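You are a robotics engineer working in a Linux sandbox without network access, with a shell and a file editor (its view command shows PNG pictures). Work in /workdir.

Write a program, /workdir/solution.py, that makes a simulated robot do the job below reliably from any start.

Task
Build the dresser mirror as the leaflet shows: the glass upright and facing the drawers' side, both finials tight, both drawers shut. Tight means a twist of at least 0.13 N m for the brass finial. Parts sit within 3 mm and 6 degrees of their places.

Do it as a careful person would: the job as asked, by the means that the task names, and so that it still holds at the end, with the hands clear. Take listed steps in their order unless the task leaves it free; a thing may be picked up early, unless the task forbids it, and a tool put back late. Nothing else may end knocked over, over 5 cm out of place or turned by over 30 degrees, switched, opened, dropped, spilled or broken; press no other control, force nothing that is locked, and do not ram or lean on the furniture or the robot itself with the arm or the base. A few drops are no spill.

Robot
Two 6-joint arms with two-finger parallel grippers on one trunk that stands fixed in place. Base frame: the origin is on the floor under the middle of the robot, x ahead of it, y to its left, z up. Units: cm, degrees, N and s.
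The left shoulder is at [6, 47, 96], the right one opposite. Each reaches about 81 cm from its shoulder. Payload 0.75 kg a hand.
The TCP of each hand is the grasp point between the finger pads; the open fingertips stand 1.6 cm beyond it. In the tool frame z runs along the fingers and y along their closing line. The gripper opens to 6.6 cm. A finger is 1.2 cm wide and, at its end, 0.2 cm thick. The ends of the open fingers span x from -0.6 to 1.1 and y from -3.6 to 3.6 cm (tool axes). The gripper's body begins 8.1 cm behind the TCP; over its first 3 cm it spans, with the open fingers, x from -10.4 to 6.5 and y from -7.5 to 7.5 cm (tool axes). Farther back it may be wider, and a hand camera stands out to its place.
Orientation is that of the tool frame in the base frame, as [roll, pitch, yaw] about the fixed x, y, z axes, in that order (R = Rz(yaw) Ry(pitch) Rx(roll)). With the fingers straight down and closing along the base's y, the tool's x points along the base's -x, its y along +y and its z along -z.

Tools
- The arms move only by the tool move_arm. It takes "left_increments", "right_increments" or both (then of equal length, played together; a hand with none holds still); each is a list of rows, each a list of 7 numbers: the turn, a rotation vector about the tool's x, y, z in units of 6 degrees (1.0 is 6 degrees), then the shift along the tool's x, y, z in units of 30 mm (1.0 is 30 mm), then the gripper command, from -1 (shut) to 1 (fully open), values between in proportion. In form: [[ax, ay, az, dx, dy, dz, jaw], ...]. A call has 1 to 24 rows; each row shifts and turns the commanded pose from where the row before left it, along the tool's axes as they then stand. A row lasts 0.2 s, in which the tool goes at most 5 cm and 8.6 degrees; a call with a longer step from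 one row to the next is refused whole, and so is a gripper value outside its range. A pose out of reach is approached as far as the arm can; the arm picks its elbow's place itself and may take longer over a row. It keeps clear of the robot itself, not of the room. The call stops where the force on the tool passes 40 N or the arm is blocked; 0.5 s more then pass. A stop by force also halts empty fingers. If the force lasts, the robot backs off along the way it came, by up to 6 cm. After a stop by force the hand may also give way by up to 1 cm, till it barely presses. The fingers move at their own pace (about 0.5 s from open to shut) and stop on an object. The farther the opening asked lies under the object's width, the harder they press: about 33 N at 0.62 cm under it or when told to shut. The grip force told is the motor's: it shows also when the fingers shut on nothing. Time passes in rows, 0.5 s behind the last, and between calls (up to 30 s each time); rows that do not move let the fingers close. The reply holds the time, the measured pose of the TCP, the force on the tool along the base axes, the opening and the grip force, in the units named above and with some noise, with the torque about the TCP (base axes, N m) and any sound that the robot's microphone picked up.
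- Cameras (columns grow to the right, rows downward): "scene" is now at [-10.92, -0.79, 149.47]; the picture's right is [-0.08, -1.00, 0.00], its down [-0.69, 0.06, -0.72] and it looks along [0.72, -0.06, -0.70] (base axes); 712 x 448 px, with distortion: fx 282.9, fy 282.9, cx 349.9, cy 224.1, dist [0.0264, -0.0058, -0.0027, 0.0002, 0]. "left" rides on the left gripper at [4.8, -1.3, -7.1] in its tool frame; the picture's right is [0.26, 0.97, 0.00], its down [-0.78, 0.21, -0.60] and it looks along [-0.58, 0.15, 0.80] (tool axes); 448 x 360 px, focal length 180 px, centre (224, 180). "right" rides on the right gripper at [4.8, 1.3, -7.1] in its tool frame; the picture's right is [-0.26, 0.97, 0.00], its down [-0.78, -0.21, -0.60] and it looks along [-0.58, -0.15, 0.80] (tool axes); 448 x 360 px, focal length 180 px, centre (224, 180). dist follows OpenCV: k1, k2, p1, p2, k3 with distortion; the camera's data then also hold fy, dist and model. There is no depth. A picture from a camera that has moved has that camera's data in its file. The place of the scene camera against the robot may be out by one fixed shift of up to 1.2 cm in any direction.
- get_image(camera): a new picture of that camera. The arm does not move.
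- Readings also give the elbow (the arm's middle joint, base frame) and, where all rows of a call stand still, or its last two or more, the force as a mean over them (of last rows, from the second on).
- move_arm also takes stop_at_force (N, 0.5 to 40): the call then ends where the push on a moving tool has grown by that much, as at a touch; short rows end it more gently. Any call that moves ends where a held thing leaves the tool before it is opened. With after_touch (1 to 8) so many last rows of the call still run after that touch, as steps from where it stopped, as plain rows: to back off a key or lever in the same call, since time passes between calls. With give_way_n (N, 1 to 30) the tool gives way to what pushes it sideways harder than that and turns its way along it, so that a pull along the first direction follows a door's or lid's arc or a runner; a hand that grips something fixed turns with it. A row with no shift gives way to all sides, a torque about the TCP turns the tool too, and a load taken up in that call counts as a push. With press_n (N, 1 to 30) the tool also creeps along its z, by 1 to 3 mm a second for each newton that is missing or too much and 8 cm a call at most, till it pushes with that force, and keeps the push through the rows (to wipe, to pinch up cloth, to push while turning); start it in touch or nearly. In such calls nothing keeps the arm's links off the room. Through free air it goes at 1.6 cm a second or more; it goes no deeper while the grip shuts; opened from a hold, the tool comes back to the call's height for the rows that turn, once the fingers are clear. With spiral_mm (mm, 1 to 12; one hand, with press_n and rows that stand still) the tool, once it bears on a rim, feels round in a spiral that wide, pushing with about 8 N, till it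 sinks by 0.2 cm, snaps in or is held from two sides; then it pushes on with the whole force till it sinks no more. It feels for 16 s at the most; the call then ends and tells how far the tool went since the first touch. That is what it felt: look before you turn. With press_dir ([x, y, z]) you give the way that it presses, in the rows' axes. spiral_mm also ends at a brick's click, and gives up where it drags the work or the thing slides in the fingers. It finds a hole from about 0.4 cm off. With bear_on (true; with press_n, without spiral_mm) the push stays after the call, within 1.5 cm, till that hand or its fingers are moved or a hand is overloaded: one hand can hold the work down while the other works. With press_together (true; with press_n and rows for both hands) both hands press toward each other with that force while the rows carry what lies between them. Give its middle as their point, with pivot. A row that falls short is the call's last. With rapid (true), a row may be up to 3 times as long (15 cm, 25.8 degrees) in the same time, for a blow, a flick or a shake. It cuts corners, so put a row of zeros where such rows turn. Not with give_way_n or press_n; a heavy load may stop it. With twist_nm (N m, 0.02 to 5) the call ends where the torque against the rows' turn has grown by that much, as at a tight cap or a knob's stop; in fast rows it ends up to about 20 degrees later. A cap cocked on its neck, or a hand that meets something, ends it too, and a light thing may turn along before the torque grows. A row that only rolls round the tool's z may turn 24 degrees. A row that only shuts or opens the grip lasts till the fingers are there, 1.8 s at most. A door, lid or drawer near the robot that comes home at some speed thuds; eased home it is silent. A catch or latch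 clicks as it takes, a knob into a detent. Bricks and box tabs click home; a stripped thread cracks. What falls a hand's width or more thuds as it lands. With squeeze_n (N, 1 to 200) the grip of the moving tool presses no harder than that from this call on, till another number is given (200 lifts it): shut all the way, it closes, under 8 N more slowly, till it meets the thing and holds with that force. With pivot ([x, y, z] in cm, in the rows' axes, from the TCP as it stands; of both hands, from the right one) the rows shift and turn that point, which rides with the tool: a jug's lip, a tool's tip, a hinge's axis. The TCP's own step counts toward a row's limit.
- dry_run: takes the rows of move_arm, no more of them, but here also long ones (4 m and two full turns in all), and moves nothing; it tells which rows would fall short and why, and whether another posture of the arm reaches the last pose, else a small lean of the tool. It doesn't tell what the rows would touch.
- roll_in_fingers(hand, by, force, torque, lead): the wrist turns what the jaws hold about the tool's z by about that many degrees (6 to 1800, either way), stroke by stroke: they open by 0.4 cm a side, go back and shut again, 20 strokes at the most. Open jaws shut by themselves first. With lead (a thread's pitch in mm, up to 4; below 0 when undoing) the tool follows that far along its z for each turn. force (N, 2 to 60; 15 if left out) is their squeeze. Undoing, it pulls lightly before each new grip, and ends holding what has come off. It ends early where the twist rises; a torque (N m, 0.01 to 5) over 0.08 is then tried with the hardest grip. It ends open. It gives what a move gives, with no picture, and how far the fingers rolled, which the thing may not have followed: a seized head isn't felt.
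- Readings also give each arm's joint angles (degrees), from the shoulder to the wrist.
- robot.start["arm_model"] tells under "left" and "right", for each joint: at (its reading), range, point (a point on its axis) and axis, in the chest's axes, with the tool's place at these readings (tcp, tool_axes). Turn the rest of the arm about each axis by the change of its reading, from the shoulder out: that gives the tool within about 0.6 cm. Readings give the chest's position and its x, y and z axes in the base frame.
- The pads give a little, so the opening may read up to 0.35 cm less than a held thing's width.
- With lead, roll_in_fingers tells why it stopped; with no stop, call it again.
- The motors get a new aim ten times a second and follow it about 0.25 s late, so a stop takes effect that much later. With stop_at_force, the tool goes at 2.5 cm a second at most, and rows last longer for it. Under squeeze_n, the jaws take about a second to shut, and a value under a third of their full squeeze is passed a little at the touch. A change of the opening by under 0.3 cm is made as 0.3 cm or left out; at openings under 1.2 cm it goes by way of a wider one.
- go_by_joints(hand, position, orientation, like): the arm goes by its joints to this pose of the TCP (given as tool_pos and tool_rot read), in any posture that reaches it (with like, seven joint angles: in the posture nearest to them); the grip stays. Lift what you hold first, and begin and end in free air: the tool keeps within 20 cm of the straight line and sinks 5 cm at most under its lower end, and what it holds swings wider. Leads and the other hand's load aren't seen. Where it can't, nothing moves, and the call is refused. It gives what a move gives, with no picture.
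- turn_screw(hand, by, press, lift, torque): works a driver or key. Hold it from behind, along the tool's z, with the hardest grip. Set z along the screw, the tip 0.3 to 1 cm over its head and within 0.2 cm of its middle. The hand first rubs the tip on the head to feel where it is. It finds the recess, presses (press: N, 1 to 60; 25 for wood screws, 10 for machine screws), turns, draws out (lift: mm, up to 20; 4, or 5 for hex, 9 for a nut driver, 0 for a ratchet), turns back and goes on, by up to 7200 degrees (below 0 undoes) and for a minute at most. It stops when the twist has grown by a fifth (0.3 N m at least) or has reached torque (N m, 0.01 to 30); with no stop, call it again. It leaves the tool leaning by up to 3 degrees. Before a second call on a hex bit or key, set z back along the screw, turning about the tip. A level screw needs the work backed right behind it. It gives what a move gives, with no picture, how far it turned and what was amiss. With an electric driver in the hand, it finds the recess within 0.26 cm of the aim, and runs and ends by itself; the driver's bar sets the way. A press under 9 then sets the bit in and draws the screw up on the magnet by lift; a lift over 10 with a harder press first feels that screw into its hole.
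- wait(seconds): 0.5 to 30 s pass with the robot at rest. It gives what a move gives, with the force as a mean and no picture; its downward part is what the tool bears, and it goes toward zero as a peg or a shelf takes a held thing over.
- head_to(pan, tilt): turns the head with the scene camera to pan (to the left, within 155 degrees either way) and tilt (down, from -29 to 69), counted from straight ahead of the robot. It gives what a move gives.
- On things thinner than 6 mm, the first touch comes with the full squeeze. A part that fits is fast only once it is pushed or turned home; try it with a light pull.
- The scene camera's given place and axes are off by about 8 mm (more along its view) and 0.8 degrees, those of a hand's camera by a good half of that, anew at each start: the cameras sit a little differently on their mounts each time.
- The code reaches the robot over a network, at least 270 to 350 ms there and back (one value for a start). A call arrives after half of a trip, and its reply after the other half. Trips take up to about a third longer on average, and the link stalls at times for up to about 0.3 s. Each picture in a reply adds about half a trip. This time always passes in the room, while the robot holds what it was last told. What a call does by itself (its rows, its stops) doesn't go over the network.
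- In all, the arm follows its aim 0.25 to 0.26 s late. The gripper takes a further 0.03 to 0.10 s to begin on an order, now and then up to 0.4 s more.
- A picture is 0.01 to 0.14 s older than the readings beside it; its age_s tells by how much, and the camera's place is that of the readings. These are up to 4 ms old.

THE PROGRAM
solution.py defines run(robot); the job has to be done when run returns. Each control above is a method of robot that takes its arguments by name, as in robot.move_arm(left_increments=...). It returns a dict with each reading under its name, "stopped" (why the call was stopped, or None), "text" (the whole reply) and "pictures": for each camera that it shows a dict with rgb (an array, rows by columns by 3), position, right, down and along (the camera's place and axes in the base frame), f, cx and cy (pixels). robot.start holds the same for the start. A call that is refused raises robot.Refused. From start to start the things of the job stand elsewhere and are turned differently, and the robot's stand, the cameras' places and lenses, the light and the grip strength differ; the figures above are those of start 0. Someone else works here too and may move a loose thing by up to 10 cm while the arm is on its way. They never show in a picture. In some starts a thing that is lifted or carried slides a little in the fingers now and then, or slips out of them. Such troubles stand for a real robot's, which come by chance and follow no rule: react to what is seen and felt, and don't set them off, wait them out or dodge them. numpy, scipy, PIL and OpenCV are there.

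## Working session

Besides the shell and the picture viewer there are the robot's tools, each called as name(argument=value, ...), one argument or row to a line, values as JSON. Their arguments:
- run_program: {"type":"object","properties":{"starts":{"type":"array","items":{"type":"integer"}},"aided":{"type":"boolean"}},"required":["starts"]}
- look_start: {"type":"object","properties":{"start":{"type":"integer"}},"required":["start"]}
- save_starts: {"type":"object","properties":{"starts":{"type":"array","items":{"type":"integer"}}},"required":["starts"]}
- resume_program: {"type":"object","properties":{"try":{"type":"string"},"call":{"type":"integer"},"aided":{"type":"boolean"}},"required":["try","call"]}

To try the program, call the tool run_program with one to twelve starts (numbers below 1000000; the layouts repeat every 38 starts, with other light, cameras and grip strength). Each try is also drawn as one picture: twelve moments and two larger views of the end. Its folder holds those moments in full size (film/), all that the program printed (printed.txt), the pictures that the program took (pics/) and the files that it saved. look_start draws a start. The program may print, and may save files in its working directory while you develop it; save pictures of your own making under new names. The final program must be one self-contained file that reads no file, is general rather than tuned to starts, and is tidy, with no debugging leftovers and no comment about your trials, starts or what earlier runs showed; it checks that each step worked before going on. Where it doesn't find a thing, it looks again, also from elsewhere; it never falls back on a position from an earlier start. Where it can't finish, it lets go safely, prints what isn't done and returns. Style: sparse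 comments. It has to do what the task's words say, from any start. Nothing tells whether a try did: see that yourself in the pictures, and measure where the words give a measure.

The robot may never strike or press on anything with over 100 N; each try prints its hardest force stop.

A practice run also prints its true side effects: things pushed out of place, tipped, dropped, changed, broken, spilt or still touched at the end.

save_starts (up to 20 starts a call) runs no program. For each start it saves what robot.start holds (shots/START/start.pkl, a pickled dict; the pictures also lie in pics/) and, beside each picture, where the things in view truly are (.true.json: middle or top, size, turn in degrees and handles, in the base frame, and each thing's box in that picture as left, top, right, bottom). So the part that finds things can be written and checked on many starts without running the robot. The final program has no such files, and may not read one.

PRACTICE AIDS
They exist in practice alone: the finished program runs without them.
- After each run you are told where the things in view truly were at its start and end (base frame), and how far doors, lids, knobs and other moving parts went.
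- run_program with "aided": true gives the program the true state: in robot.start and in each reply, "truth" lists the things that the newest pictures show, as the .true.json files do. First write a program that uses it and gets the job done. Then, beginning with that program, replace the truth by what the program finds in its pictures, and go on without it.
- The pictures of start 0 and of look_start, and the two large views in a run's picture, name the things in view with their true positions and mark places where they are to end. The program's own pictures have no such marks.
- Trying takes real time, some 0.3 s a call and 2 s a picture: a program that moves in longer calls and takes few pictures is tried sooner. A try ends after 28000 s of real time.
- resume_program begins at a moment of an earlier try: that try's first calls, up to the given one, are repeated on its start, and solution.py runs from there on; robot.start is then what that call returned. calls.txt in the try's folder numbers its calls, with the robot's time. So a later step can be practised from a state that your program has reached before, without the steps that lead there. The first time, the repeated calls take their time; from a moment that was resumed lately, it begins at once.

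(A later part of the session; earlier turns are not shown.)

```bash
cd /workdir/dev/src; cat h_space.py i_world.py j_find.py
```

```text
# ---------------------------------------------------------------- room to move

FINGER_SPANS = [(-0.15, 0.92, 0, 0.3, 1.1, 1.9), (-0.45, 1.08, 0, 0.62, 0.3, 1.1), (-0.8, 1.28, 0, 1.07, -0.7, 0.3),
                (-1.3, 1.55, 0.1, 1.7, -2, -0.7), (-1.9, 1.9, 0.25, 2.45, -3.5, -2), (-2.6, 2.7, 0.35, 3, -8.1, -3.5)]
SAFE_LOWER, SAFE_UPPER = np.radians([[-150, -90, 24, -165, 12, -167], [150, 66, 165, 165, 121, 167]])
LEVERS = np.array([55, 55, 45, 15, 22, 10])
REST = np.radians([-5, -25, 110, 0, 85, 0])
TRANSIT_GAP = 2.0


def boxes(spans, margin=0.0):
    """Poses of the middles, and half sizes, of boxes given as x0, x1, y0, y1, z0, z1."""
    spans = np.reshape(spans, (-1, 3, 2))
    return shifts(spans.mean(2)), np.abs(spans[..., 1] - spans[..., 0]) / 2 + margin


def boxes_of(shape, margin=0.0):
    return boxes([np.column_stack([s.corners.min(0), s.corners.max(0)]) for s in shape.solids if s.material != HOLE],
                 margin)


def moved(T, group, margin=0.0):
    return T[..., None, :, :] @ group[0], group[1] + margin


def joined(groups):
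    return np.concatenate([g[0] for g in groups], axis=-3), np.concatenate([g[1] for g in groups])


FINGER_BOXES = {s: boxes(np.array(FINGER_SPANS) * (1, 1, s, s, 1, 1)) for s in BOTH}
PALM, FOREARM_HULL, UPPER_ARM_HULL = boxes(HAND_BOXES, 0.5), boxes(FOREARM_BOX, 1), boxes(UPPER_ARM_BOX, 1)
PLATFORM = boxes([-40, 19, -70, 70, 0, 85])


def hand_boxes(T, opening):
    return joined([moved(T @ shifts(np.multiply.outer(opening, Y) * s / 2), FINGER_BOXES[s]) for s in BOTH]
                  + [moved(T, PALM)])


def arm_boxes(side, q, opening):
    frames = links(side, q)
    return joined([hand_boxes(frames[6], opening), moved(frames[3], FOREARM_HULL), moved(frames[1], UPPER_ARM_HULL)])


def separation(M, a, b):
    """Widest gap along a separating axis between boxes of half sizes a, placed at M, and boxes b at the origin."""
    R, t, span = M[:, :3, :3], M[:, :3, 3], np.abs(M[:, :3, :3])
    gaps = [np.abs(t) - b - np.einsum("nij,nj->ni", span, a),
            np.abs(np.einsum("ni,nij->nj", t, R)) - a - np.einsum("ni,nij->nj", b, span)]
    for i, j, k in ((0, 1, 2), (1, 2, 0), (2, 0, 1)):
        across = (np.abs(t[:, k, None] * R[:, j] - t[:, j, None] * R[:, k])
                  - b[:, j, None] * span[:, k] - b[:, k, None] * span[:, j]
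                  - a[:, (1, 2, 0)] * span[:, i][:, (2, 0, 1)] - a[:, (2, 0, 1)] * span[:, i][:, (1, 2, 0)])
        gaps.append((across - 1e-3) / np.sqrt(np.maximum(1 - R[:, i] ** 2, 1e-9)))
    return np.hstack(gaps).max(1)


def clearance(moving, fixed, cap=TRANSIT_GAP + 0.5):
    """Least gap to the fixed boxes for each placing of the moving ones, up to cap; negative where they overlap."""
    (A, a), (B, b) = moving, fixed
    shape, A, to_b = A.shape[:-3], A.reshape(-1, len(a), 4, 4), inv(B)
    least = np.full(len(A), float(cap))
    for first in range(0, len(A), 200):
        local = A[first:first + 200, :, :3, 3] @ to_b[:, :3, :3].reshape(-1, 3).T + to_b[:, :3, 3].ravel()
        outside = np.maximum(np.abs(local.reshape(-1, len(a), len(b), 3)) - b, 0)
        n, m, k = np.nonzero(np.einsum("...i,...i", outside, outside) < (np.linalg.norm(a, axis=1)[:, None] + cap) ** 2)
        np.minimum.at(least, first + n, separation(to_b[k] @ A[first + n, m], a[m], b[k]))
    return least.reshape(shape)


def strain(q):
    """How awkward the postures are; infinite where they are out of bounds."""
    room = np.nan_to_num(np.minimum(q - SAFE_LOWER, SAFE_UPPER - q), nan=-1) / DEG
    cost = (np.maximum(1 - room / (20, 12, 25, 40, 20, 15), 0) ** 2).sum(-1)
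    return np.where(room.min(-1) >= 0, cost, np.inf)


def travel(a, b):
    return np.linalg.norm((a - b) * LEVERS, axis=-1)


def route(arm, goal, fixed, room=TRANSIT_GAP):
    """Corners of a free way through joint space from where the arm is; a narrow one if there is no other."""
    side, start, rng = arm.side, arm.angles(), arm.world.rng
    ends = np.array([start, goal])
    raised = [inverse(side, shift(z=h) @ forward(side, ends)) for h in (4, 10, 18)]
    drawn_back = [ends + np.radians([0, -a, b, 0, 0, 0]) for a, b in ((12, 0), (25, 10), (40, 35))]
    scattered = start + rng.random((40, 6)) * (goal - start) + np.radians(rng.normal((0, -20, 10, 0, 0, 0), 20, (40, 6)))
    nodes = np.vstack([*raised, *drawn_back, REST, scattered])
    nodes = nodes[np.isfinite(strain(nodes))]
    nodes = np.vstack([ends, nodes[clearance(arm.hull(nodes), fixed) >= room]])
    tight = clearance(arm.hull(ends), fixed)
    lengths, free = travel(nodes[:, None], nodes) + 8, set()

    def is_free(a, b):
        q = np.linspace(nodes[a], nodes[b], math.ceil(lengths[a, b] / 1.5))
        needed = np.minimum((tight - 0.25 + 0.12 * travel(q[:, None], ends)).min(1), room)
        return (clearance(arm.hull(q), fixed) >= needed).all()

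    while True:
        toward_goal = csgraph.dijkstra(lengths, indices=1, return_predecessors=True)[1]
        if toward_goal[0] < 0 and room > 0.7:
            return route(arm, goal, fixed, 0.65 * room)
        if toward_goal[0] < 0:
            raise Trouble(f"the {arm.name} arm has no free way")
        way = [0]
        while way[-1] != 1:
            way.append(toward_goal[way[-1]])
        for a, b in zip(way, way[1:]):
            if (a, b) not in free and not is_free(a, b):
                lengths[a, b] = lengths[b, a] = np.inf
                break
            free.add((a, b))
        else:
            return nodes[way]


def viewpoint(arm, points, distance, fixed, slope=65, unlike=()):
    """Joint angles from which the arm's camera sees the points, if possible not along the given directions."""
    centre, mount = points.mean(0), arm.camera.mean
    gaze = inv(pose(frame(mount[:3, :3] @ (0, -0.42, 1), X), mount[:3, 3]))
    azimuth, dip, roll, far = [a.ravel() for a in np.meshgrid(
        np.arange(0, 360, 22.5) * DEG, np.radians([20, 35, 50, 65, 80]), np.arange(0, 360, 45) * DEG, (1, 1.3, 1.7))]
    eyes = shift(*centre) @ spins(2, azimuth) @ spins(1, 90 * DEG + dip) @ shifts(np.outer(-far * distance, Z))
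    q = inverse(arm.side, eyes @ spins(2, roll) @ gaze)
    cost = strain(q) + np.nan_to_num(travel(q, arm.angles())) / 150 + ((dip / DEG - slope) / 35) ** 2 + 2 * np.log(far)
    for direction in unlike:
        cost += 3 * np.abs(eyes[:, :3, 2] @ direction) ** 4
    order = np.argsort(cost)[:min(400, np.isfinite(cost).sum())]
    order = order[clearance(arm.hull(q[order]), fixed) >= TRANSIT_GAP][:40]
    if not len(order):
        raise Trouble(f"the {arm.name} arm has no place to look from")
    items = arm.world.placed(without=arm)[1]
    for i in order:
        rays = points - eyes[i, :3, 3]
        length = np.linalg.norm(rays, axis=1)
        cost[i] += 5 * np.mean(cast(items, eyes[i, :3, 3], rays / length[:, None])[0] < length - 1.8)
    return q[order[cost[order].argmin()]]


# ---------------------------------------------------------------- the scene

TABLE_SPAN, LEAFLET_SPAN = (-82, 77, -20.4, 60, -4, -BOARD_THICKNESS), (-58, 5, 23, 48, -1, 27)
TABLE_SHAPE = Shape(box(*TABLE_SPAN, TABLE), 50)
BOARD_HEIGHT = 74.9
# How a fitted part can move: cm, degrees, and the height about which it turns.
PLAY = {"upright": ((0.03, 0.03, 0.08), (0.6, 0.6, 1), 0), "mirror": ((0.05, 0.08, 0.1), (4, 0.3, 0.4), PIN_Z),
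        "rail": (0.1, (1, 0.4, 0.4), 0), "finial": ((0.08, 0.08, 0.25), 1, 0),
        "drawer": ((0.1, 0.4, 0.08), 1, 0)}


class Part(Frame):
    def __init__(self, belief, kind):
        super().__init__(belief, None, np.eye(4), np.zeros(6))
        self.kind, self.shape, self.boxes = kind, SHAPES[kind], boxes_of(SHAPES[kind])
        self.centre = (self.shape.low + self.shape.high) / 2
        self.known = self.seen = self.doubted = self.fitted = self.done = False
        self.seat, self.attempts = None, 0
        self.failures = np.zeros((2, len(GRASPS[kind].tool) if kind in GRASPS else 0))

    def middle(self):
        return apply(self.pose(), self.centre)

    def hull(self, margin=0.0):
        return moved(self.pose(), self.boxes, margin)

    def landmarks(self):
        return apply(self.pose(), [s.centre for s in self.shape.solids])


class World:
    """The robot's readings and pictures, and all that follows from them."""

    def __init__(self, robot):
        self.robot, self.belief, self.rng = robot, Belief(), np.random.default_rng(0)
        self.arms = [Arm(self, name) for name in SIDES]
        self.head = Frame(self.belief, None, np.eye(4), spread6((0.7, 0.7, 1.0), 0.7))
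        self.head_told = np.eye(4)
        self.board = Part(self.belief, "board")
        kinds = ["plinth", "mirror", "upright", "upright", "rail", "drawer", "drawer", "finial", "finial"]
        self.parts = [Part(self.belief, kind) for kind in kinds]
        self.plinth, self.mirror, self.rail = self.parts[0], self.parts[1], self.parts[4]
        self.white = {}
        for arm in self.arms:
            arm.take_reading(robot.start)

    def call(self, name, **arguments):
        reply = getattr(self.robot, name)(**arguments)
        for arm in self.arms:
            if arm.name + "_tool_pos" in reply:
                arm.take_reading(reply)
        return reply

    def of_kind(self, kind):
        return [p for p in self.parts if p.kind == kind]

    def known(self):
        return [p for p in [self.board] + self.parts if p.known]

    def other(self, arm):
        return self.arms[arm is self.arms[0]]

    def obstacles(self, arm=None, but=()):
        """Boxes of the furniture and the parts; given an arm, without what it holds and with the other arm."""
        groups = [PLATFORM] + [p.hull() for p in self.known() if p not in but and not (arm and p is arm.held)]
        if self.board.known:
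            groups.append(moved(self.board.pose(), boxes([TABLE_SPAN, LEAFLET_SPAN])))
        if arm:
            other = self.other(arm)
            groups.append(moved(np.eye(4), other.hull(other.angles()), 1.5))
        return joined(groups)

    def placed(self, without=None):
        """All that pictures can show: the frames, and beside them their shapes with poses."""
        pairs = [(p, (p.shape, p.pose())) for p in self.known()]
        if self.board.known:
            pairs.append((None, (TABLE_SHAPE, self.board.pose())))
        for arm in self.arms:
            if arm is not without:
                frames = links(arm.side, arm.angles())
                pairs += [(None, (HAND_SHAPE, frames[6])), (None, (FOREARM_SHAPE, frames[3]))]
                for s, finger in arm.fingers.items():
                    T = frames[6] @ finger.mean
                    pairs += [(finger, (FINGERS[s], T)), (None, (KNUCKLES[s], T))]
        return tuple(map(list, zip(*pairs)))

    def shoot(self, arm=None):
        """A new picture from that arm's camera, or from the head's."""
        name = arm.name if arm else "scene"
        picture = Picture(self.call("get_image", camera=name)["pictures"][name])
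        picture.camera = arm.camera if arm else self.head
        if not arm:
            self.head.mean = picture.told @ inv(self.head_told) @ self.head.mean
            self.head_told = picture.told
        self.balance(picture)
        return picture

    def balance(self, picture):
        """Sorts the picture's colours, with the board as the measure of grey."""
        C = picture.camera.pose()
        uv = np.mgrid[6:picture.width:12, 6:picture.height:12].reshape(2, -1).T
        material = cast(self.placed()[1], C[:3, 3], picture.rays(C, uv))[1]
        colours = picture.smooth[picture.pixels(uv[material == BOARD])]
        white = self.white.get(picture.camera, np.array([101.0, 105.0, 95.0]))
        tint = np.log((colours + 4) / white)
        colours = colours[np.ptp(tint, axis=1) < 0.25]
        if len(colours) >= 30:
            white = self.white[picture.camera] = np.median(colours, axis=0)
        picture.sort_colours(white)

    def fit(self, picture, frames):
        return Fit(picture, picture.camera, self.placed, frames)

    def holder(self, part):
        return next((arm for arm in self.arms if arm.held is part), None)

    def unsettle(self, part, scale):
        """Allows for the ways in which the part may have moved."""
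        if self.holder(part):
            pinch = inv(part.mean) @ shift(*self.holder(part).grasp.pinch)
            part.loosen(scale * spread6((0.25, 0.05, 0.25), (1, 3, 1)), pinch)
        elif part.fitted:
            cm, degrees, pivot = PLAY[part.kind]
            part.loosen(scale * spread6(cm, degrees), shift(z=pivot))
        else:
            level_axes = inv(part.pose()) @ shift(*part.middle())
            part.loosen(scale * spread6((0.3, 0.3, 0.01), (0.05, 0.05, 10 / norm(part.shape.high - part.centre))), level_axes)

    def fit_all(self, picture):
        frames, support = self.known(), collections.defaultdict(lambda: Support(1, 0, 0))
        while True:
            fit = self.fit(picture, frames)
            poor = [f for f, s in fit.support.items() if s.share < 0.5]
            if not poor:
                support.update(fit.support)
                return support
            fit.undo()
            worst = min(poor, key=lambda f: fit.support[f].share)
            frames.remove(worst)
            support[worst] = fit.support[worst]

    def absorb(self, picture):
        """Updates the belief from all known parts in the picture; returns how well it bears out each."""
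        before, support = self.belief.save(), self.fit_all(picture)
        for part in sorted(self.parts, key=lambda p: -support[p].amount):
            prior = before
            for scale in (1, 3):
                if support[part].share > 0.8 or support[part].amount < 25:
                    break
                after = self.belief.save()
                self.belief.restore(prior)
                self.unsettle(part, scale)
                loosened, trial = self.belief.save(), self.fit_all(picture)
                if trial[part].share > max(support[part].share + 0.08, 0.62) and trial[part].merit > support[part].merit:
                    before, support = loosened, trial
                else:
                    self.belief.restore(after)
        return support


# ---------------------------------------------------------------- finding things

def resting(kind, *turns):
    """The shape turned about x or y by so many degrees, set down on z = 0 with its middle over the origin."""
    shape, poses = SHAPES[kind], []
    for steps in turns:
        T = np.eye(4)
        for axis, degrees in zip((X, Y, X), steps):
            T = turn(axis, degrees * DEG) @ T
        middle = apply(T, (shape.low + shape.high) / 2)
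        poses.append(shift(-middle[0], -middle[1], -apply(T, shape.corners)[:, 2].min()) @ T)
    return np.array(poses)


RESTS = {"plinth": np.eye(4)[None],
         "upright": resting("upright", (0, -90), (0, 90), (90, 0), (-90, 0)),
         "mirror": resting("mirror", (0, 0), (-90, 0), (90, 0)),
         "rail": resting("rail", (0, 0), (103, 0)),
         "drawer": resting("drawer", (0, 0), (183, 0), (0, 90, -3), (0, -90, -3), (-90, 0)),
         "finial": resting("finial", (0, -90), (0, 0))}
FIXTURES = {"mirror": [shift(*BLOCKS)],
            "upright": [shift(-15.85, y, 1.9) @ turn(Y, -90 * DEG) for y in (-5, -11)]}
RIMMED_BOARD = Shape(box(-37, 37, -16, 16, -1, 0, BOARD) + box(-45, 45, -20, 23, -1.1, -1, TABLE), 50)


class Skin:
    """Points spread over what can be seen of a shape, with their normals and hues."""

    def __init__(self, shape, count=260):
        rng, hits, shots = np.random.default_rng(0), [], 60
        centre, radius = (shape.low + shape.high) / 2, norm(shape.high - shape.low) / 2
        for R in Rotation.random(shots, random_state=0).as_matrix():
            rays = np.column_stack([rng.uniform(-0.01, 0.01, (150, 2)), np.ones(150)]) @ R.T
            eye = centre - 100 * radius * R[:, 2]
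            depth, material, normal, _ = cast([(shape, np.eye(4))], eye, rays)
            hits.append(np.column_stack([eye + depth[:, None] * rays, normal, HUE[material]])[material != NOTHING])
        hits = rng.permutation(np.vstack(hits))
        self.area = 16 * radius ** 2 * len(hits) / (150 * shots) / count
        self.points, self.normals, self.hues = hits[:count, :3], hits[:count, 3:6], hits[:count, 6].astype(int)


SKINS = {kind: Skin(RIMMED_BOARD, 900) if kind == "board" else Skin(shape) for kind, shape in SHAPES.items()}


class Leftover:
    """The colours in a picture that the known things do not account for."""

    def __init__(self, world, picture):
        self.picture, self.camera = picture, picture.camera.pose()
        uv = np.mgrid[1:picture.height + 1:3, 1:picture.width + 1:3][::-1]
        depth, material = [a.reshape(uv.shape[1:]) for a in
                           cast(world.placed()[1], self.camera[:3, 3], picture.rays(self.camera, uv.reshape(2, -1).T))[:2]]
        self.depth = np.kron(depth, np.ones((3, 3)))
        self.gain = picture.hues - 0.5
        self.gain[ANY] = 0
        for hue in (RED, BUFF, YELLOW):
            expected = cv2.dilate(np.kron(HUE[material] == hue, np.ones((3, 3), np.uint8)), np.ones((4, 4)))
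            self.gain[hue][(expected[:picture.height, :picture.width] > 0) & (self.gain[hue] > 0)] = 0

    def score(self, skin, poses):
        """Pixels of the right hue, less those of a wrong one, that a shape would cover at each pose."""
        local = inv(self.camera) @ poses
        points, normals = apply(local, skin.points), skin.normals @ np.swapaxes(local[:, :3, :3], 1, 2)
        depth = np.maximum(points[..., 2], 1)
        uv = points[..., :2] / depth[..., None] * self.picture.f + self.picture.centre
        pixels = self.picture.pixels(uv)
        size = np.maximum(-np.einsum("nki,nki->nk", points, normals), 0) * self.picture.f ** 2 / depth ** 3
        seen = self.picture.contains(uv, 0) & (depth > 1) & (np.linalg.norm(points, axis=2) < self.depth[pixels] + 1)
        return 2 * skin.area * (size * seen * self.gain[(skin.hues, *pixels)]).sum(1)


def climb(score, states, widths, rng, keep):
    """Hill climbing from the best of the states; returns them from the best down, with their scores."""
    states = states[np.argsort(-score(states))[:keep]]
    for scale in (1, 0.7, 0.5, 0.3, 0.2, 0.1):
        trials = states[:, None] + scale * np.asarray(widths) * rng.normal(size=(len(states), 14, len(widths)))
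        trials[:, 0] = states
        scores = score(trials.reshape(-1, len(widths))).reshape(len(states), -1)
        states = trials[np.arange(len(states)), scores.argmax(1)]
    order = np.argsort(-scores.max(1))
    return states[order], scores.max(1)[order]


def ground_poses(states):
    """Poses on a level from x, y, z and heading."""
    return shifts(states[..., :3]) @ spins(2, states[..., 3])


def find_board(world, picture):
    leftover, board = Leftover(world, picture), world.board
    states = world.rng.uniform((30, -40, BOARD_HEIGHT, -115 * DEG), (75, 40, BOARD_HEIGHT, -65 * DEG), (1500, 4))
    best = climb(lambda s: leftover.score(SKINS["board"], ground_poses(s)), states, (2, 3, 0, 0.06), world.rng, 12)[0][0]
    board.reset(None, ground_poses(best), spread6((1.2, 1.2, 0.3), (0.1, 0.1, 1.5)))
    board.known = True
    world.balance(picture)
    fit = world.fit(picture, [board])
    board.known = board in fit.support and fit.support[board].share > 0.6
    if not board.known:
        fit.undo()
    return board.known


def level(world, part, points):
    """Height in the board's frame of what bears the part at these places of that frame."""
    on_board = (np.abs(points[..., :2]) < (37, 16)).all(-1)
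    height = np.where(on_board, 0, -BOARD_THICKNESS)
    if part.kind == "upright":
        height = np.where((np.abs(points[..., :2] - (-24, -8)) < 5.5).all(-1), 0.8, height)
    if world.plinth.known:
        local = apply(inv(world.plinth.pose()) @ world.board.pose(), points[..., :3] * (1, 1, 0))
        height = np.where((np.abs(local[..., :2]) < (11.2, 5.2)).all(-1), PLINTH_TOP, height)
    return height


def likely_places(world, part, leftovers, rest, near):
    """A few distinct states, in the board's frame, where the part at that rest covers colours left over."""
    skin, B, rng = SKINS[part.kind], world.board.pose(), world.rng
    hue = YELLOW if part.kind == "finial" else RED
    marks, seeds = apply(rest, skin.points[skin.hues == hue]), []
    for leftover in leftovers:
        uv = np.argwhere(leftover.gain[hue] > 0.2)[:, ::-1]
        if len(uv):
            C, yaw = inv(B) @ leftover.camera, rng.uniform(-math.pi, math.pi, 1200)
            rays = leftover.picture.rays(C, rng.choice(uv, 1200))
            mark = (spins(2, yaw)[:, :3, :3] @ rng.choice(marks, 1200)[..., None])[..., 0]
            mark[::8, 2] += PLINTH_TOP
            spots = C[:3, 3] + rays * ((mark[:, 2] - C[2, 3]) / np.minimum(rays[:, 2], -0.01))[:, None] - mark
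            seeds.append(np.column_stack([spots, yaw]))
    states = np.vstack(seeds or [np.zeros((0, 4))])
    ok = (np.abs(states[:, :2] - (0, 2)) < (62, 22)).all(1)
    if near is not None:
        ok &= np.linalg.norm(states[:, :2] - apply(inv(B), near)[:2], axis=1) < 18
    if not ok.any():
        return []

    def score(s):
        s[:, 2] = level(world, part, s)
        return sum(leftover.score(skin, B @ ground_poses(s) @ rest) for leftover in leftovers)

    size = norm(part.shape.high - part.shape.low)
    states, scores = climb(score, states[ok], (0.3 + size / 25, 0.3 + size / 25, 0, 0.1 + 1.5 / size), rng, 50)
    states[:, 2], distinct = level(world, part, states), []
    for state in states[scores > max(0.35 * scores[0], 8)]:
        if all(norm(state[:2] - s[:2]) > 1 + size / 10 or abs(math.sin(state[3] - s[3])) > 0.4 for s in distinct):
            distinct.append(state)
    return distinct[:3]


def try_place(world, part, T, doubt, pictures):
    """Puts the part at T on the board and fits it to the pictures; returns their support for it."""
    middle = apply(T, part.centre)
    part.reset(world.board, T, doubt, inv(T) @ shift(*middle))
    part.known, supports = True, []
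    for picture in pictures:
        supports += world.fit(picture, [part]).support.values()
    shares, amounts, merits = np.reshape(supports, (-1, 3)).T
    return Support(shares @ amounts / max(amounts.sum(), 1), amounts.sum(), merits.sum())


FLAT, ASKEW = spread6((0.4, 0.4, 0.03), (0.2, 0.2, 4)), spread6((0.5, 0.5, 0.5), (7, 7, 5))


def find(world, part, pictures, near=None, share=0.68):
    """Searches pictures that were all taken from where the cameras are now."""
    part.known, saved, trials = False, world.belief.save(), []
    leftovers = [Leftover(world, picture) for picture in pictures]

    def consider(poses, doubt, enough=0.8):
        for T in poses:
            support = try_place(world, part, T, doubt, pictures)
            colour = sum(leftover.score(SKINS[part.kind], part.pose()[None])[0] for leftover in leftovers)
            world.belief.restore(saved)
            part.known = False
            trials.append((support.merit * (colour > 8 and support.amount > 15), support.share, T, doubt))
        trials.sort(key=lambda t: -t[0])
        return bool(trials) and trials[0][0] > 0 and trials[0][1] > enough

    def ends_swapped(states, rest):
        return [ground_poses(s + (0, 0, 0, a)) @ rest for s in states for a in (0, math.pi)[:1 + (part.kind != "rail")]]

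    if not consider(FIXTURES.get(part.kind, []), FLAT, 0.68):
        for i, rest in enumerate(RESTS[part.kind]):
            good = consider(ends_swapped(likely_places(world, part, leftovers, rest, near), rest), FLAT)
            if good and i == 0 and not part.seen:
                break
        else:
            consider([t[2] for t in trials[:3]], ASKEW)
    world.trials = trials
    if trials and trials[0][0] > 0 and trials[0][1] > share:
        try_place(world, part, *trials[0][2:], pictures)
        part.seen, part.doubted = True, False
    return part.known
```

```bash
cd /workdir/dev/src; cat k_grasp.py m_skills.py n_plinth.py
```

```text
# ---------------------------------------------------------------- choosing grasps

PAD_X, STAND_OFF, LIFT, FINIAL_HEADINGS = 0.3, 5.0, 4.0, 18
# tool: the hand's pose on the held part; pick: its pose while the fingers shut; pinch: a point of the tool
Grasp = collections.namedtuple("Grasp", "tool pick pinch width opening cost")


def grasps_about(point, closing, width, cost=0.0, depth=1.1, slack=2.4, angles=range(0, 360, 15), lean=0, pad=PAD_X):
    """Grasps that pinch at a point from all round the closing line."""
    base = pose(frame(-Z, np.cross(closing, -Z)) if abs(closing[2]) < 0.5 else frame(Y, np.cross(closing, Y)), point)
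    pinch = np.array([pad, 0, depth])
    return [Grasp(*[base @ turn(Y, angle * DEG) @ turn(X, a * DEG) @ turn(Z, flip) @ shift(*-pinch) for a in (0, lean)],
                  pinch, width, min(width + slack + abs(lean) / 20, FULL_OPENING), cost)
            for angle in angles for flip in (0, math.pi)]


def grasp_set(kind, *families):
    """The grasps whose way in is not blocked by the part itself, as a Grasp of arrays."""
    grasps = Grasp(*map(np.array, zip(*itertools.chain(*families))))
    if kind is None:
        return grasps
    hands = hand_boxes(grasps.pick[:, None] @ shifts(np.outer((0, -1.5, -3, -STAND_OFF), Z)), grasps.opening[:, None])
    return nth(grasps, clearance(hands, boxes_of(SHAPES[kind])).min(1) > 0.3)


def nth(grasps, i):
    return Grasp(*[a[i] for a in grasps])


GRASPS = {
    "plinth": grasp_set(None, *[
        grasps_about((s * x, y, PLINTH_TOP - 0.3), closing, width, abs(angle) / 20, 1.4, 1.1, (angle,), pad=0.25)
        for s in BOTH for x, y, closing, width in ((10.36, MORTISE_Y, X, 1.68), (MORTISE_X, 3.56, Y, 3.28))
        for angle in (0, -7, 7, -14, 14, -20, 20)]),
    "upright": grasp_set("upright", *[grasps_about((0, 0, z), Y, 2.0, abs(z - 6) / 10 + depth / 2, depth)
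                                      for z in (4.5, 7, 10, 13.5) for depth in (0.5, 1.15)],
                         grasps_about((0, 0, 6), X, 2.2, 0.8, 1.15)),
    "mirror": grasp_set("mirror", *[
        grasps_about((x, 0, 13.0), Y, 1.28, abs(x) / 5 + abs(lean) / 7, 0.9, angles=range(-60, 61, 10), lean=lean)
        for x in (-3, 0, 3) for lean in (0, -8, 8, -16, 16, -24, 24)]),
    "rail": grasp_set("rail", grasps_about((0, 0, 2.45), Y, 1.16, 0, 0.9, angles=range(0, 360, 10)),
                      *[grasps_about((s * 6.5, 0, 0.75), Y, 2.4, 2, 1.45) for s in BOTH]),
    "drawer": grasp_set("drawer", *[grasps_about((s * 2.54, y, 2.1), X, 0.4, y / 3, 1.0, 1.8)
                                    for s in BOTH for y in (2.0, 2.6, 3.4)],
                        grasps_about((0, 2.8, 2.0), X, 5.48, 4, 0.8)),
    "finial": grasp_set("finial", grasps_about((0, 0, FINIAL_BELT), Y, 2.4, 0, 0.5, angles=(0,), pad=0),
                        *[grasps_about((0, 0, FINIAL_BELT), Y, 2.4, cost, depth, slack, range(30, 150, 15))
                          for cost, depth, slack in ((0, 1.1, 2.2), (1, 1.3, 1.1))]),
}
# Open fingertips on a drawer's front, astride its knob.
PUSHES = grasp_set(None, grasps_about((0, -0.6, 1.7), X, 0, 0, 1.85, 3.2, range(35, 70, 10)))


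def grasp_costs(arm, tools, openings, ways, fixed):
    """Cost of each grasp along each way of a part (ways x stages x 4 x 4); the hand is open at the last stage."""
    costs = np.full((len(ways), len(tools)), np.inf)
    i, j = np.nonzero(np.einsum("wk,gk->wg", ways[:, -1, 2, :3], tools[:, :3, 2]) < 0.1)
    stages = [(k, 0) for k in range(ways.shape[1])][::-1] + [(-1, STAND_OFF / 2)]
    q = np.zeros((0, len(i), 6))
    for k, back in stages:
        step = inverse(arm.side, ways[i, k] @ tools[j] @ shift(z=-back))
        q = np.concatenate([q, step[None]])
        ok = np.isfinite(strain(step)) & (np.abs(step - q[0]).max(1) < 1.2)
        i, j, q = i[ok], j[ok], q[:, ok]
    if len(i):
        room = clearance(arm_boxes(arm.side, q[0], openings[j]), fixed, 1.0)
        i, j, q, room = i[room > 0.1], j[room > 0.1], q[:, room > 0.1], room[room > 0.1]
    if len(i):
        on_the_way = clearance(arm_boxes(arm.side, q[1:], openings[j]), fixed, 1.0).min(0)
        costs[i, j] = np.where(on_the_way > 0.2, strain(q).mean(0) + strain(q).max(0) + 2 - room - on_the_way, np.inf)
    return costs


def lowered(poses):
    """Ways that come down on the poses from above."""
    return np.stack([shift(z=LIFT) @ poses, poses], axis=1)


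def alike(part, T):
    """Poses that look the same as T, as far as the grasps tell them apart."""
    if part.kind == "finial" and abs(T[2, 2]) < 0.7:
        return pose(frame(T[:3, 2], Z), T[:3, 3]) @ spins(2, np.radians([0, -9, 9, -18, 18]))
    count = {"finial": FINIAL_HEADINGS, "rail": 2}.get(part.kind, 1)
    return T @ spins(2, np.arange(count) * 2 * math.pi / count)


def free_spots(world, part, keep_off=(), count=300):
    """Resting poses for a part on the board or the table, well clear of everything else."""
    B, rng, rests = world.board.pose(), world.rng, RESTS[part.kind]
    rests = rests[[(rests[:, 2, :3] @ part.pose()[2, :3]).argmax(), int(part.kind == "finial")]]
    states = rng.uniform((-58, -19, 0, -math.pi), (58, 20, 0, math.pi), (40 * count, 4))
    states[::2, :2] = apply(inv(B), rng.uniform((30, -22, 0), (54, 22, 0), (20 * count, 3)))[:, :2]
    states[:, 2] = level(world, part, states)
    poses = ground_poses(states) @ rests[rng.integers(len(rests), size=len(states))]
    outline = apply(poses, list(itertools.product(*zip(part.shape.low, part.shape.high))))
    footprint = states[:, None, :3] + (outline - states[:, None, :3]) * (0.6 if part.kind == "upright" else 1)
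    even = np.all([level(world, part, footprint + d) == states[:, 2:3] for d in (X, -X, Y, -Y)], axis=(0, 2))
    poses = B @ poses[even & (outline[..., 1].min(1) > TABLE_SPAN[2] + 1.5)]
    poses = poses[np.linalg.norm(poses[:, None, :2, 3] - SHOULDER[:2] * [(1, 1), (1, -1)], axis=2).min(1) < 62]
    floor = apply(poses, part.shape.corners)[..., 2].min(1)
    things, halves = joined([world.obstacles(but=[part]), *keep_off])
    tops = things[:, 2, 3] + (np.abs(things[:, 2, :3]) * halves).sum(1)
    room = np.zeros(len(poses))
    for height in np.unique(floor.round()):
        here = floor.round() == height
        above = tops > floor[here].max() + 0.4
        room[here] = clearance(moved(poses[here], part.boxes), (things[above], halves[above]), 3.0)
    return poses[room > 2.2][:count]


def plan_carry(world, part, ways, keep_off=()):
    """First carry on the cheapest route that brings a part along one of the ways.

    Returns the arm, the grasp, the part's pose that the grasp refers to, and either the number of the way or a
    pose to lay the part down in for a new grasp. With keep_off, the part is only cleared away from those boxes.
    """
    grasps, fixed = GRASPS[part.kind], world.obstacles(but=[part])

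    def costs(tools, along, among):
        return np.array([grasp_costs(arm, tools, grasps.opening, along, among) for arm in world.arms])

    starts = alike(part, part.pose())
    take = costs(grasps.pick, lowered(starts), fixed) + grasps.cost + part.failures[:, None]
    give = costs(grasps.tool, ways, world.obstacles(but=world.parts) if keep_off else fixed)
    total, spots = take.min(1) + give.min(1), None
    for count, good_enough in ((300, 6), (1200, 14)):
        if total.min() < good_enough and (spots is not None or not keep_off):
            break
        places = free_spots(world, part, keep_off, count)
        lay = costs(grasps.tool, lowered(places), fixed)
        again = lay + grasps.cost
        onward = give.min(1)
        for _ in range(3):
            rest = np.minimum((again + onward[:, None]).min((0, 2)), 100) + 4
            onward = np.minimum(give.min(1), (lay + rest[:, None]).min(1))
        relayed = take.min(1) + (lay + rest[:, None]).min(1)
        if keep_off and spots is None or relayed.min() < total.min():
            total, spots = relayed, places[(lay + rest[:, None]).argmin(1)]
    if total.min() > (200 if keep_off else 90):
        say('noplan', part.kind, part.middle(), 'take %.1f give %.1f' % (take.min(), give.min()))
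        raise Trouble(f"no grasp brings the {part.kind} to its place")
    a, g = np.unravel_index(total.argmin(), total.shape)
    target = int(give[a, :, g].argmin()) if spots is None else spots[a, g]
    say('plan', part.kind, world.arms[a].name, g, 'cost %.1f' % total.min(), 'take %.1f' % take[a, :, g].min(), 'spot %s' % target[:3, 3] if spots is not None else 'direct')
    return world.arms[a], g, starts[take[a, :, g].argmin()], target


# ---------------------------------------------------------------- looking, taking and laying down

SURVEY_SPOTS = [((-17, -1), (19, -1)), ((-22, 9), (24, -9)), ((-3, 0), (30, 8)), ((-35, -5), (42, -5))]


class Handler(World):
    def go(self, arm, q):
        arm.follow(arm.paced(route(arm, q, self.obstacles(arm))))
        arm.adrift = np.abs(q - arm.angles()).max() > 1.5 * DEG

    def angles_for(self, arm, T):
        """Joint angles for a tool pose, checked for reach and for room round the hand's body and the arm."""
        q = inverse(arm.side, T)
        if np.isnan(q).any():
            raise Trouble(f"the {arm.name} arm cannot reach that far")
        poses, halves = arm_boxes(arm.side, q, 0)
        if clearance((poses[-6:], halves[-6:]), self.obstacles(arm)) < -0.4:
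            raise Trouble(f"the {arm.name} arm has no room")
        return q

    def go_to_pose(self, arm, T):
        self.go(arm, self.angles_for(arm, T))

    def withdraw(self, arm):
        if travel(arm.angles(), REST) > 6:
            self.go(arm, REST)

    def approach(self, arm, T, direction, stroke=1.6):
        q = self.angles_for(arm, T)
        arm.approach(q, direction, stroke)
        arm.learn(q, 0.8)

    def look(self, arm=None):
        """Takes a picture in and marks the parts that it does not bear out."""
        for hand in self.arms:
            if hand.held and not hand.holds():
                raise Trouble(f"the {hand.held.kind} has slipped from the fingers")
            if hand.held:
                self.unsettle(hand.held, 0.1)
        picture = self.shoot(arm)
        picture.support = self.absorb(picture)
        for part, support in picture.support.items():
            if support.amount > 25 and not 0.45 < support.share < 0.65:
                part.doubted = support.share < 0.5
        return picture

    def watch(self, arm, points, distance, slope=65, unlike=()):
        """Brings an empty hand's camera to bear on the points."""
        arm.jaw = FULL_OPENING
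        self.go(arm, viewpoint(arm, np.array(points), distance, self.obstacles(arm), slope, unlike))

    def nearest_arm(self, point):
        return self.arms[int(point[1] < 0)]

    def find_board(self):
        for arm in self.arms:
            self.fit(self.shoot(arm), list(arm.fingers.values()))
            self.withdraw(arm)
        for pan, tilt in ((0, 46), (20, 46), (-20, 46), (0, 35), (0, 58)):
            self.call("head_to", pan=pan, tilt=tilt)
            if find_board(self, self.shoot()):
                return
        raise Trouble("the project board is not in sight")

    def survey(self):
        """Finds all parts that are not known: first round where they were last, then from new places each round."""
        last = [apply(inv(self.board.pose()), p.middle())[:2] for p in self.parts if p.seen and not p.known]
        for spots in [(spot, spot) for spot in last] + SURVEY_SPOTS:
            missing = [p for p in self.parts if not p.known]
            if not missing:
                return
            viewers = []
            for arm, (x, y) in zip(self.arms, spots):
                points = apply(self.board.pose(), [(x + a, y + b, 2) for a in (-8, 8) for b in (-6, 6)])
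                if spots[0] is spots[1] and arm is not self.nearest_arm(points.mean(0)):
                    self.withdraw(arm)
                else:
                    viewers.append((arm, points))
            for arm, points in viewers:
                self.watch(arm, points, 27, 75)
            pictures = [self.look()] + [self.look(arm) for arm, _ in viewers]
            for share, part in itertools.product((0.84, 0.68), missing):
                if not part.known:
                    find(self, part, pictures, share=share)

    def confirm(self, arm, part):
        """Makes sure by the hand's camera that a part still lies as planned."""
        before, middle = part.pose(), part.middle()
        picture = self.look(arm)
        if picture.support[part].share < 0.58 and not part.fitted:
            find(self, part, [picture], middle)
        turned = gap(before, part.pose())[3:]
        if not part.known or norm(part.middle() - middle) > 1.5 or norm(turned) > 20 * DEG:
            raise Trouble(f"the {part.kind} is not where it was")

    def reach_for(self, arm, part, grasp, stand_off, near):
        """Brings the open fingers round the part, checking by sight on the way."""
        def tool(back):
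            return part.pose() @ grasp.pick @ shift(z=-back)

        def error(back):
            return apply(inv(tool(back)) @ arm.pose(), grasp.pinch) - grasp.pinch

        tolerance = np.array([0.12 if part is self.plinth else 0.25, (grasp.opening - grasp.width) / 8, 0.35])
        self.withdraw(self.other(arm))
        arm.jaw = grasp.opening
        self.go_to_pose(arm, tool(stand_off if np.isfinite(strain(inverse(arm.side, tool(stand_off)))) else near))
        self.confirm(arm, part)
        for attempt in range(5):
            self.approach(arm, tool(near), tool(0)[:3, 2])
            if not attempt:
                self.confirm(arm, part)
            if norm(error(near) / tolerance) < 1:
                break
        say('  near', np.round(error(near), 2))
        arm.follow(arm.line(tool(0), 0.5, start=tool(near)), keep_lead=True)
        say('  reached', np.round(error(0), 2))
        if part is not self.plinth and norm(error(0) / (0.35, 2 * tolerance[1], 0.35)) > 1:
            arm.learn(inverse(arm.side, tool(0)), 0.8)
            self.approach(arm, tool(0), tool(0)[:3, 2], 2.5)

    def take(self, arm, part, g):
        grasp = nth(GRASPS[part.kind], g)
        stand_off, near = (3.2, 1.3) if part is self.plinth else (STAND_OFF, 2.2)
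        self.reach_for(arm, part, grasp, stand_off, near)
        arm.set_jaw(0)
        lean = norm(gap(grasp.tool, grasp.pick)[3:])
        if not -0.6 < arm.opening - grasp.width < 0.3 + 3 * lean or arm.opening < 0.12:
            self.let_go(arm, grasp.opening, near)
            part.failures[self.arms.index(arm), g] += 1
            self.unsettle(part, 1)
            raise Trouble(f"the fingers missed the {part.kind}")
        # The pads square the part up and centre it between them.
        actual, closing = inv(part.pose()) @ arm.pose(), grasp.tool[:3, 1]
        pinch = apply(actual, grasp.pinch)
        pinch -= closing * ((pinch - apply(grasp.tool, grasp.pinch)) @ closing)
        swing = np.cross(actual[:3, 1], closing)
        at_pinch = pose(rot(swing / np.sinc(norm(swing) / math.pi)) @ actual[:3, :3], pinch)
        part.reset(arm.joints, shift(*grasp.pinch) @ inv(at_pinch), spread6((0.15, 0.06, 0.15), (1.5, 2.5, 1.2)), at_pinch)
        arm.held, arm.grasp, part.fitted = part, grasp, False

    def let_go(self, arm, opening, back=STAND_OFF):
        arm.held = None
        arm.set_jaw(opening)
        for way in (back, back / 2):
            T = arm.pose() @ shift(z=-way)
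            if np.isfinite(inverse(arm.side, T)).all():
                return arm.follow(arm.line(T))

    def come_to_rest(self, part, doubt=FLAT):
        """Takes the part to lie flat below where it is."""
        T, rests = inv(self.board.pose()) @ part.pose(), RESTS[part.kind]
        rest = rests[(rests[:, 2, :3] @ T[2, :3]).argmax()]
        middle, R = apply(T, part.centre), T[:3, :3] @ rest[:3, :3].T
        height = 0 if part is self.plinth else level(self, part, middle)
        T = ground_poses(np.array([*middle[:2], height, math.atan2(R[1, 0] - R[0, 1], R[0, 0] + R[1, 1])])) @ rest
        part.reset(self.board, T, doubt, inv(T) @ shift(*apply(T, part.centre)))

    def lay_down(self, arm, T):
        part, on_board = arm.held, inv(self.board.pose()) @ T

        def tool(height):
            return shift(z=height) @ self.board.pose() @ on_board @ inv(part.mean)

        self.go_to_pose(arm, tool(LIFT))
        self.look(arm)
        self.approach(arm, tool(0.7), -Z)
        arm.follow(arm.line(tool(-0.05), 0.2, start=tool(0.7)), keep_lead=True)
        if not arm.holds():
            raise Trouble(f"the {part.kind} has slipped from the fingers")
        self.come_to_rest(part)
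        self.let_go(arm, arm.grasp.opening)
        self.look(arm)

    def bring(self, part, ways, keep_off=()):
        """Picks a part up, with a change of grasp if need be; returns the arm and the way that it can go."""
        for _ in range(4):
            arm, g, T, target = plan_carry(self, part, ways, keep_off)
            part.turn_over(T)
            self.take(arm, part, g)
            arm.follow(arm.line(shift(z=LIFT) @ arm.pose()))
            self.look(arm)
            if isinstance(target, int):
                return arm, target
            self.lay_down(arm, target)
            if keep_off:
                return None
        raise Trouble(f"the {part.kind} cannot be taken the right way")


# ---------------------------------------------------------------- sliding the plinth within reach of both arms

SMALL = ("rail", "drawer", "finial")


def plinth_state(world):
    T = inv(world.board.pose()) @ world.plinth.pose()
    return np.array([T[0, 3], T[1, 3], 0, heading(T[:3, 0])])


def plinth_hull(world, states):
    """The plinth's box at these states, raised so that the board does not count as in its way."""
    return moved(world.board.pose() @ ground_poses(states), boxes([-11.2, 11.2, -5.2, 5.2, 0.4, PLINTH_TOP]))


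def fixtures_and_their_parts(world):
    """Boxes that the plinth has to go round."""
    stay = [p for p in world.known() if p.kind in ("mirror", "upright") and not p.fitted]
    poses, halves = world.board.hull()
    return joined([(poses[1:], halves[1:])] + [p.hull() for p in stay])


def awkwardness(world, states):
    """Grows with the reach to the uprights, and as the drawers' side turns away, leaves the board or is too near."""
    poses = ground_poses(states)
    tops = apply(world.board.pose() @ poses, [(-MORTISE_X, MORTISE_Y, 0), (MORTISE_X, MORTISE_Y, 0)])
    reach = np.linalg.norm(tops[..., :2] - SHOULDER[:2] * [(1, 1), (1, -1)], axis=-1).max(-1)
    overhang = -16 - apply(poses, [(-11.2, -5.2, 0), (11.2, -5.2, 0)])[..., 1].min(-1)
    return (np.maximum(reach, 51.5) + (wrap(states[..., 3]) / (12 * DEG)) ** 2 + 0.3 * np.maximum(overhang + 0.5, 0) ** 2
            + 0.8 * np.maximum(39.5 - tops[..., 0].min(-1), 0))


def work_spot(world):
    states = np.array([(x, y, 0, a * DEG) for x in np.arange(-15, 25, 0.5) for y in np.arange(-13, 2, 0.5)
                       for a in range(-12, 13, 4)])
    room = clearance(plinth_hull(world, states), fixtures_and_their_parts(world))
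    states = states[room > 1.3]
    return states[(awkwardness(world, states) + 0.01 * states[:, 1] - 0.1 * room[room > 1.3]).argmin()]


def plan_slide(world, goal):
    """A way of the plinth's states to goal, the loose parts that lie in it, and an arm and grasp for its first stretch."""
    start, hard, rng = plinth_state(world), fixtures_and_their_parts(world), world.rng
    loose = [p for p in world.parts if p.known and p.kind in SMALL]
    tight, options = clearance(plinth_hull(world, start), hard), []
    turning = wrap(goal[3] - start[3])
    for n in range(300):
        end = np.array([*goal[:3], start[3] + turning - 2 * math.pi * np.sign(turning) * (n % 2) * (abs(turning) > 2)])
        vias = start + np.sort(rng.random((2, 4)), axis=0) * (end - start) + rng.normal(0, (2.5, 2.5, 0, 0), (2, 4))
        corners = [start, *vias[:min(n // 2, 1 + (n > 100))], end]
        steps = [norm((b - a) * (1, 1, 0, 12)) for a, b in zip(corners, corners[1:])]
        way = np.vstack([np.linspace(a, b, math.ceil(d), endpoint=False)
                         for a, b, d in zip(corners, corners[1:], steps)] + [end])
        hull = plinth_hull(world, way)
        if clearance(hull, hard, 1.2).min() >= min(tight - 0.1, 1.1) and np.abs(way[:, 1]).max() < 13.5:
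            hit = [p for p in loose if clearance(hull, p.hull(), 1.5).min() < 1.3]
            options.append((sum(steps) + 2 * len(steps) + 25 * len(hit), way, hit))
    grasps, fixed, plans = GRASPS["plinth"], world.obstacles(but=[world.plinth] + loose), []
    for cost, way, hit in sorted(options, key=lambda o: o[0])[:12]:
        poses = world.board.pose() @ ground_poses(way)
        tools = poses[:, None] @ grasps.tool
        q = np.array([inverse(arm.side, tools) for arm in world.arms])
        costs = strain(q) + np.array([strain(inverse(arm.side, tools @ shift(z=-3))) for arm in world.arms])
        costs[:, 1:][np.abs(np.diff(q, axis=1)).max(-1) > 1] = np.inf
        for a, arm in enumerate(world.arms):
            ok = np.isfinite(costs[a])
            if ok.any():
                room = clearance(arm_boxes(arm.side, q[a][ok], np.broadcast_to(grasps.opening, ok.shape)[ok]), fixed, 1)
                costs[a][ok] += np.where(room > 0.7, 0, np.inf)
        stretches, first = [], 0
        while first < len(way) - 1:
            worst = np.maximum.accumulate(costs[:, first:], axis=1)
            count = np.isfinite(worst).sum(1)
            if count.max() < 2:
                break
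            merit = count - 3 * np.where(np.isfinite(worst), worst, 0).max(1) - 3 * (grasps.cost + world.plinth.failures)
            a, g = np.unravel_index(np.where(count >= count.max() - 3 * (first + count.max() < len(way)), merit, -1e9).argmax(), merit.shape)
            stretches.append((world.arms[a], g, poses[first:first + max(count[a, g], 2)]))
            first += len(stretches[-1][2]) - 1
        else:
            plans.append((cost + 15 * len(stretches), way, hit, stretches))
    if not plans:
        raise Trouble("the plinth cannot be slid within reach")
    return min(plans, key=lambda p: p[0])[1:]
```

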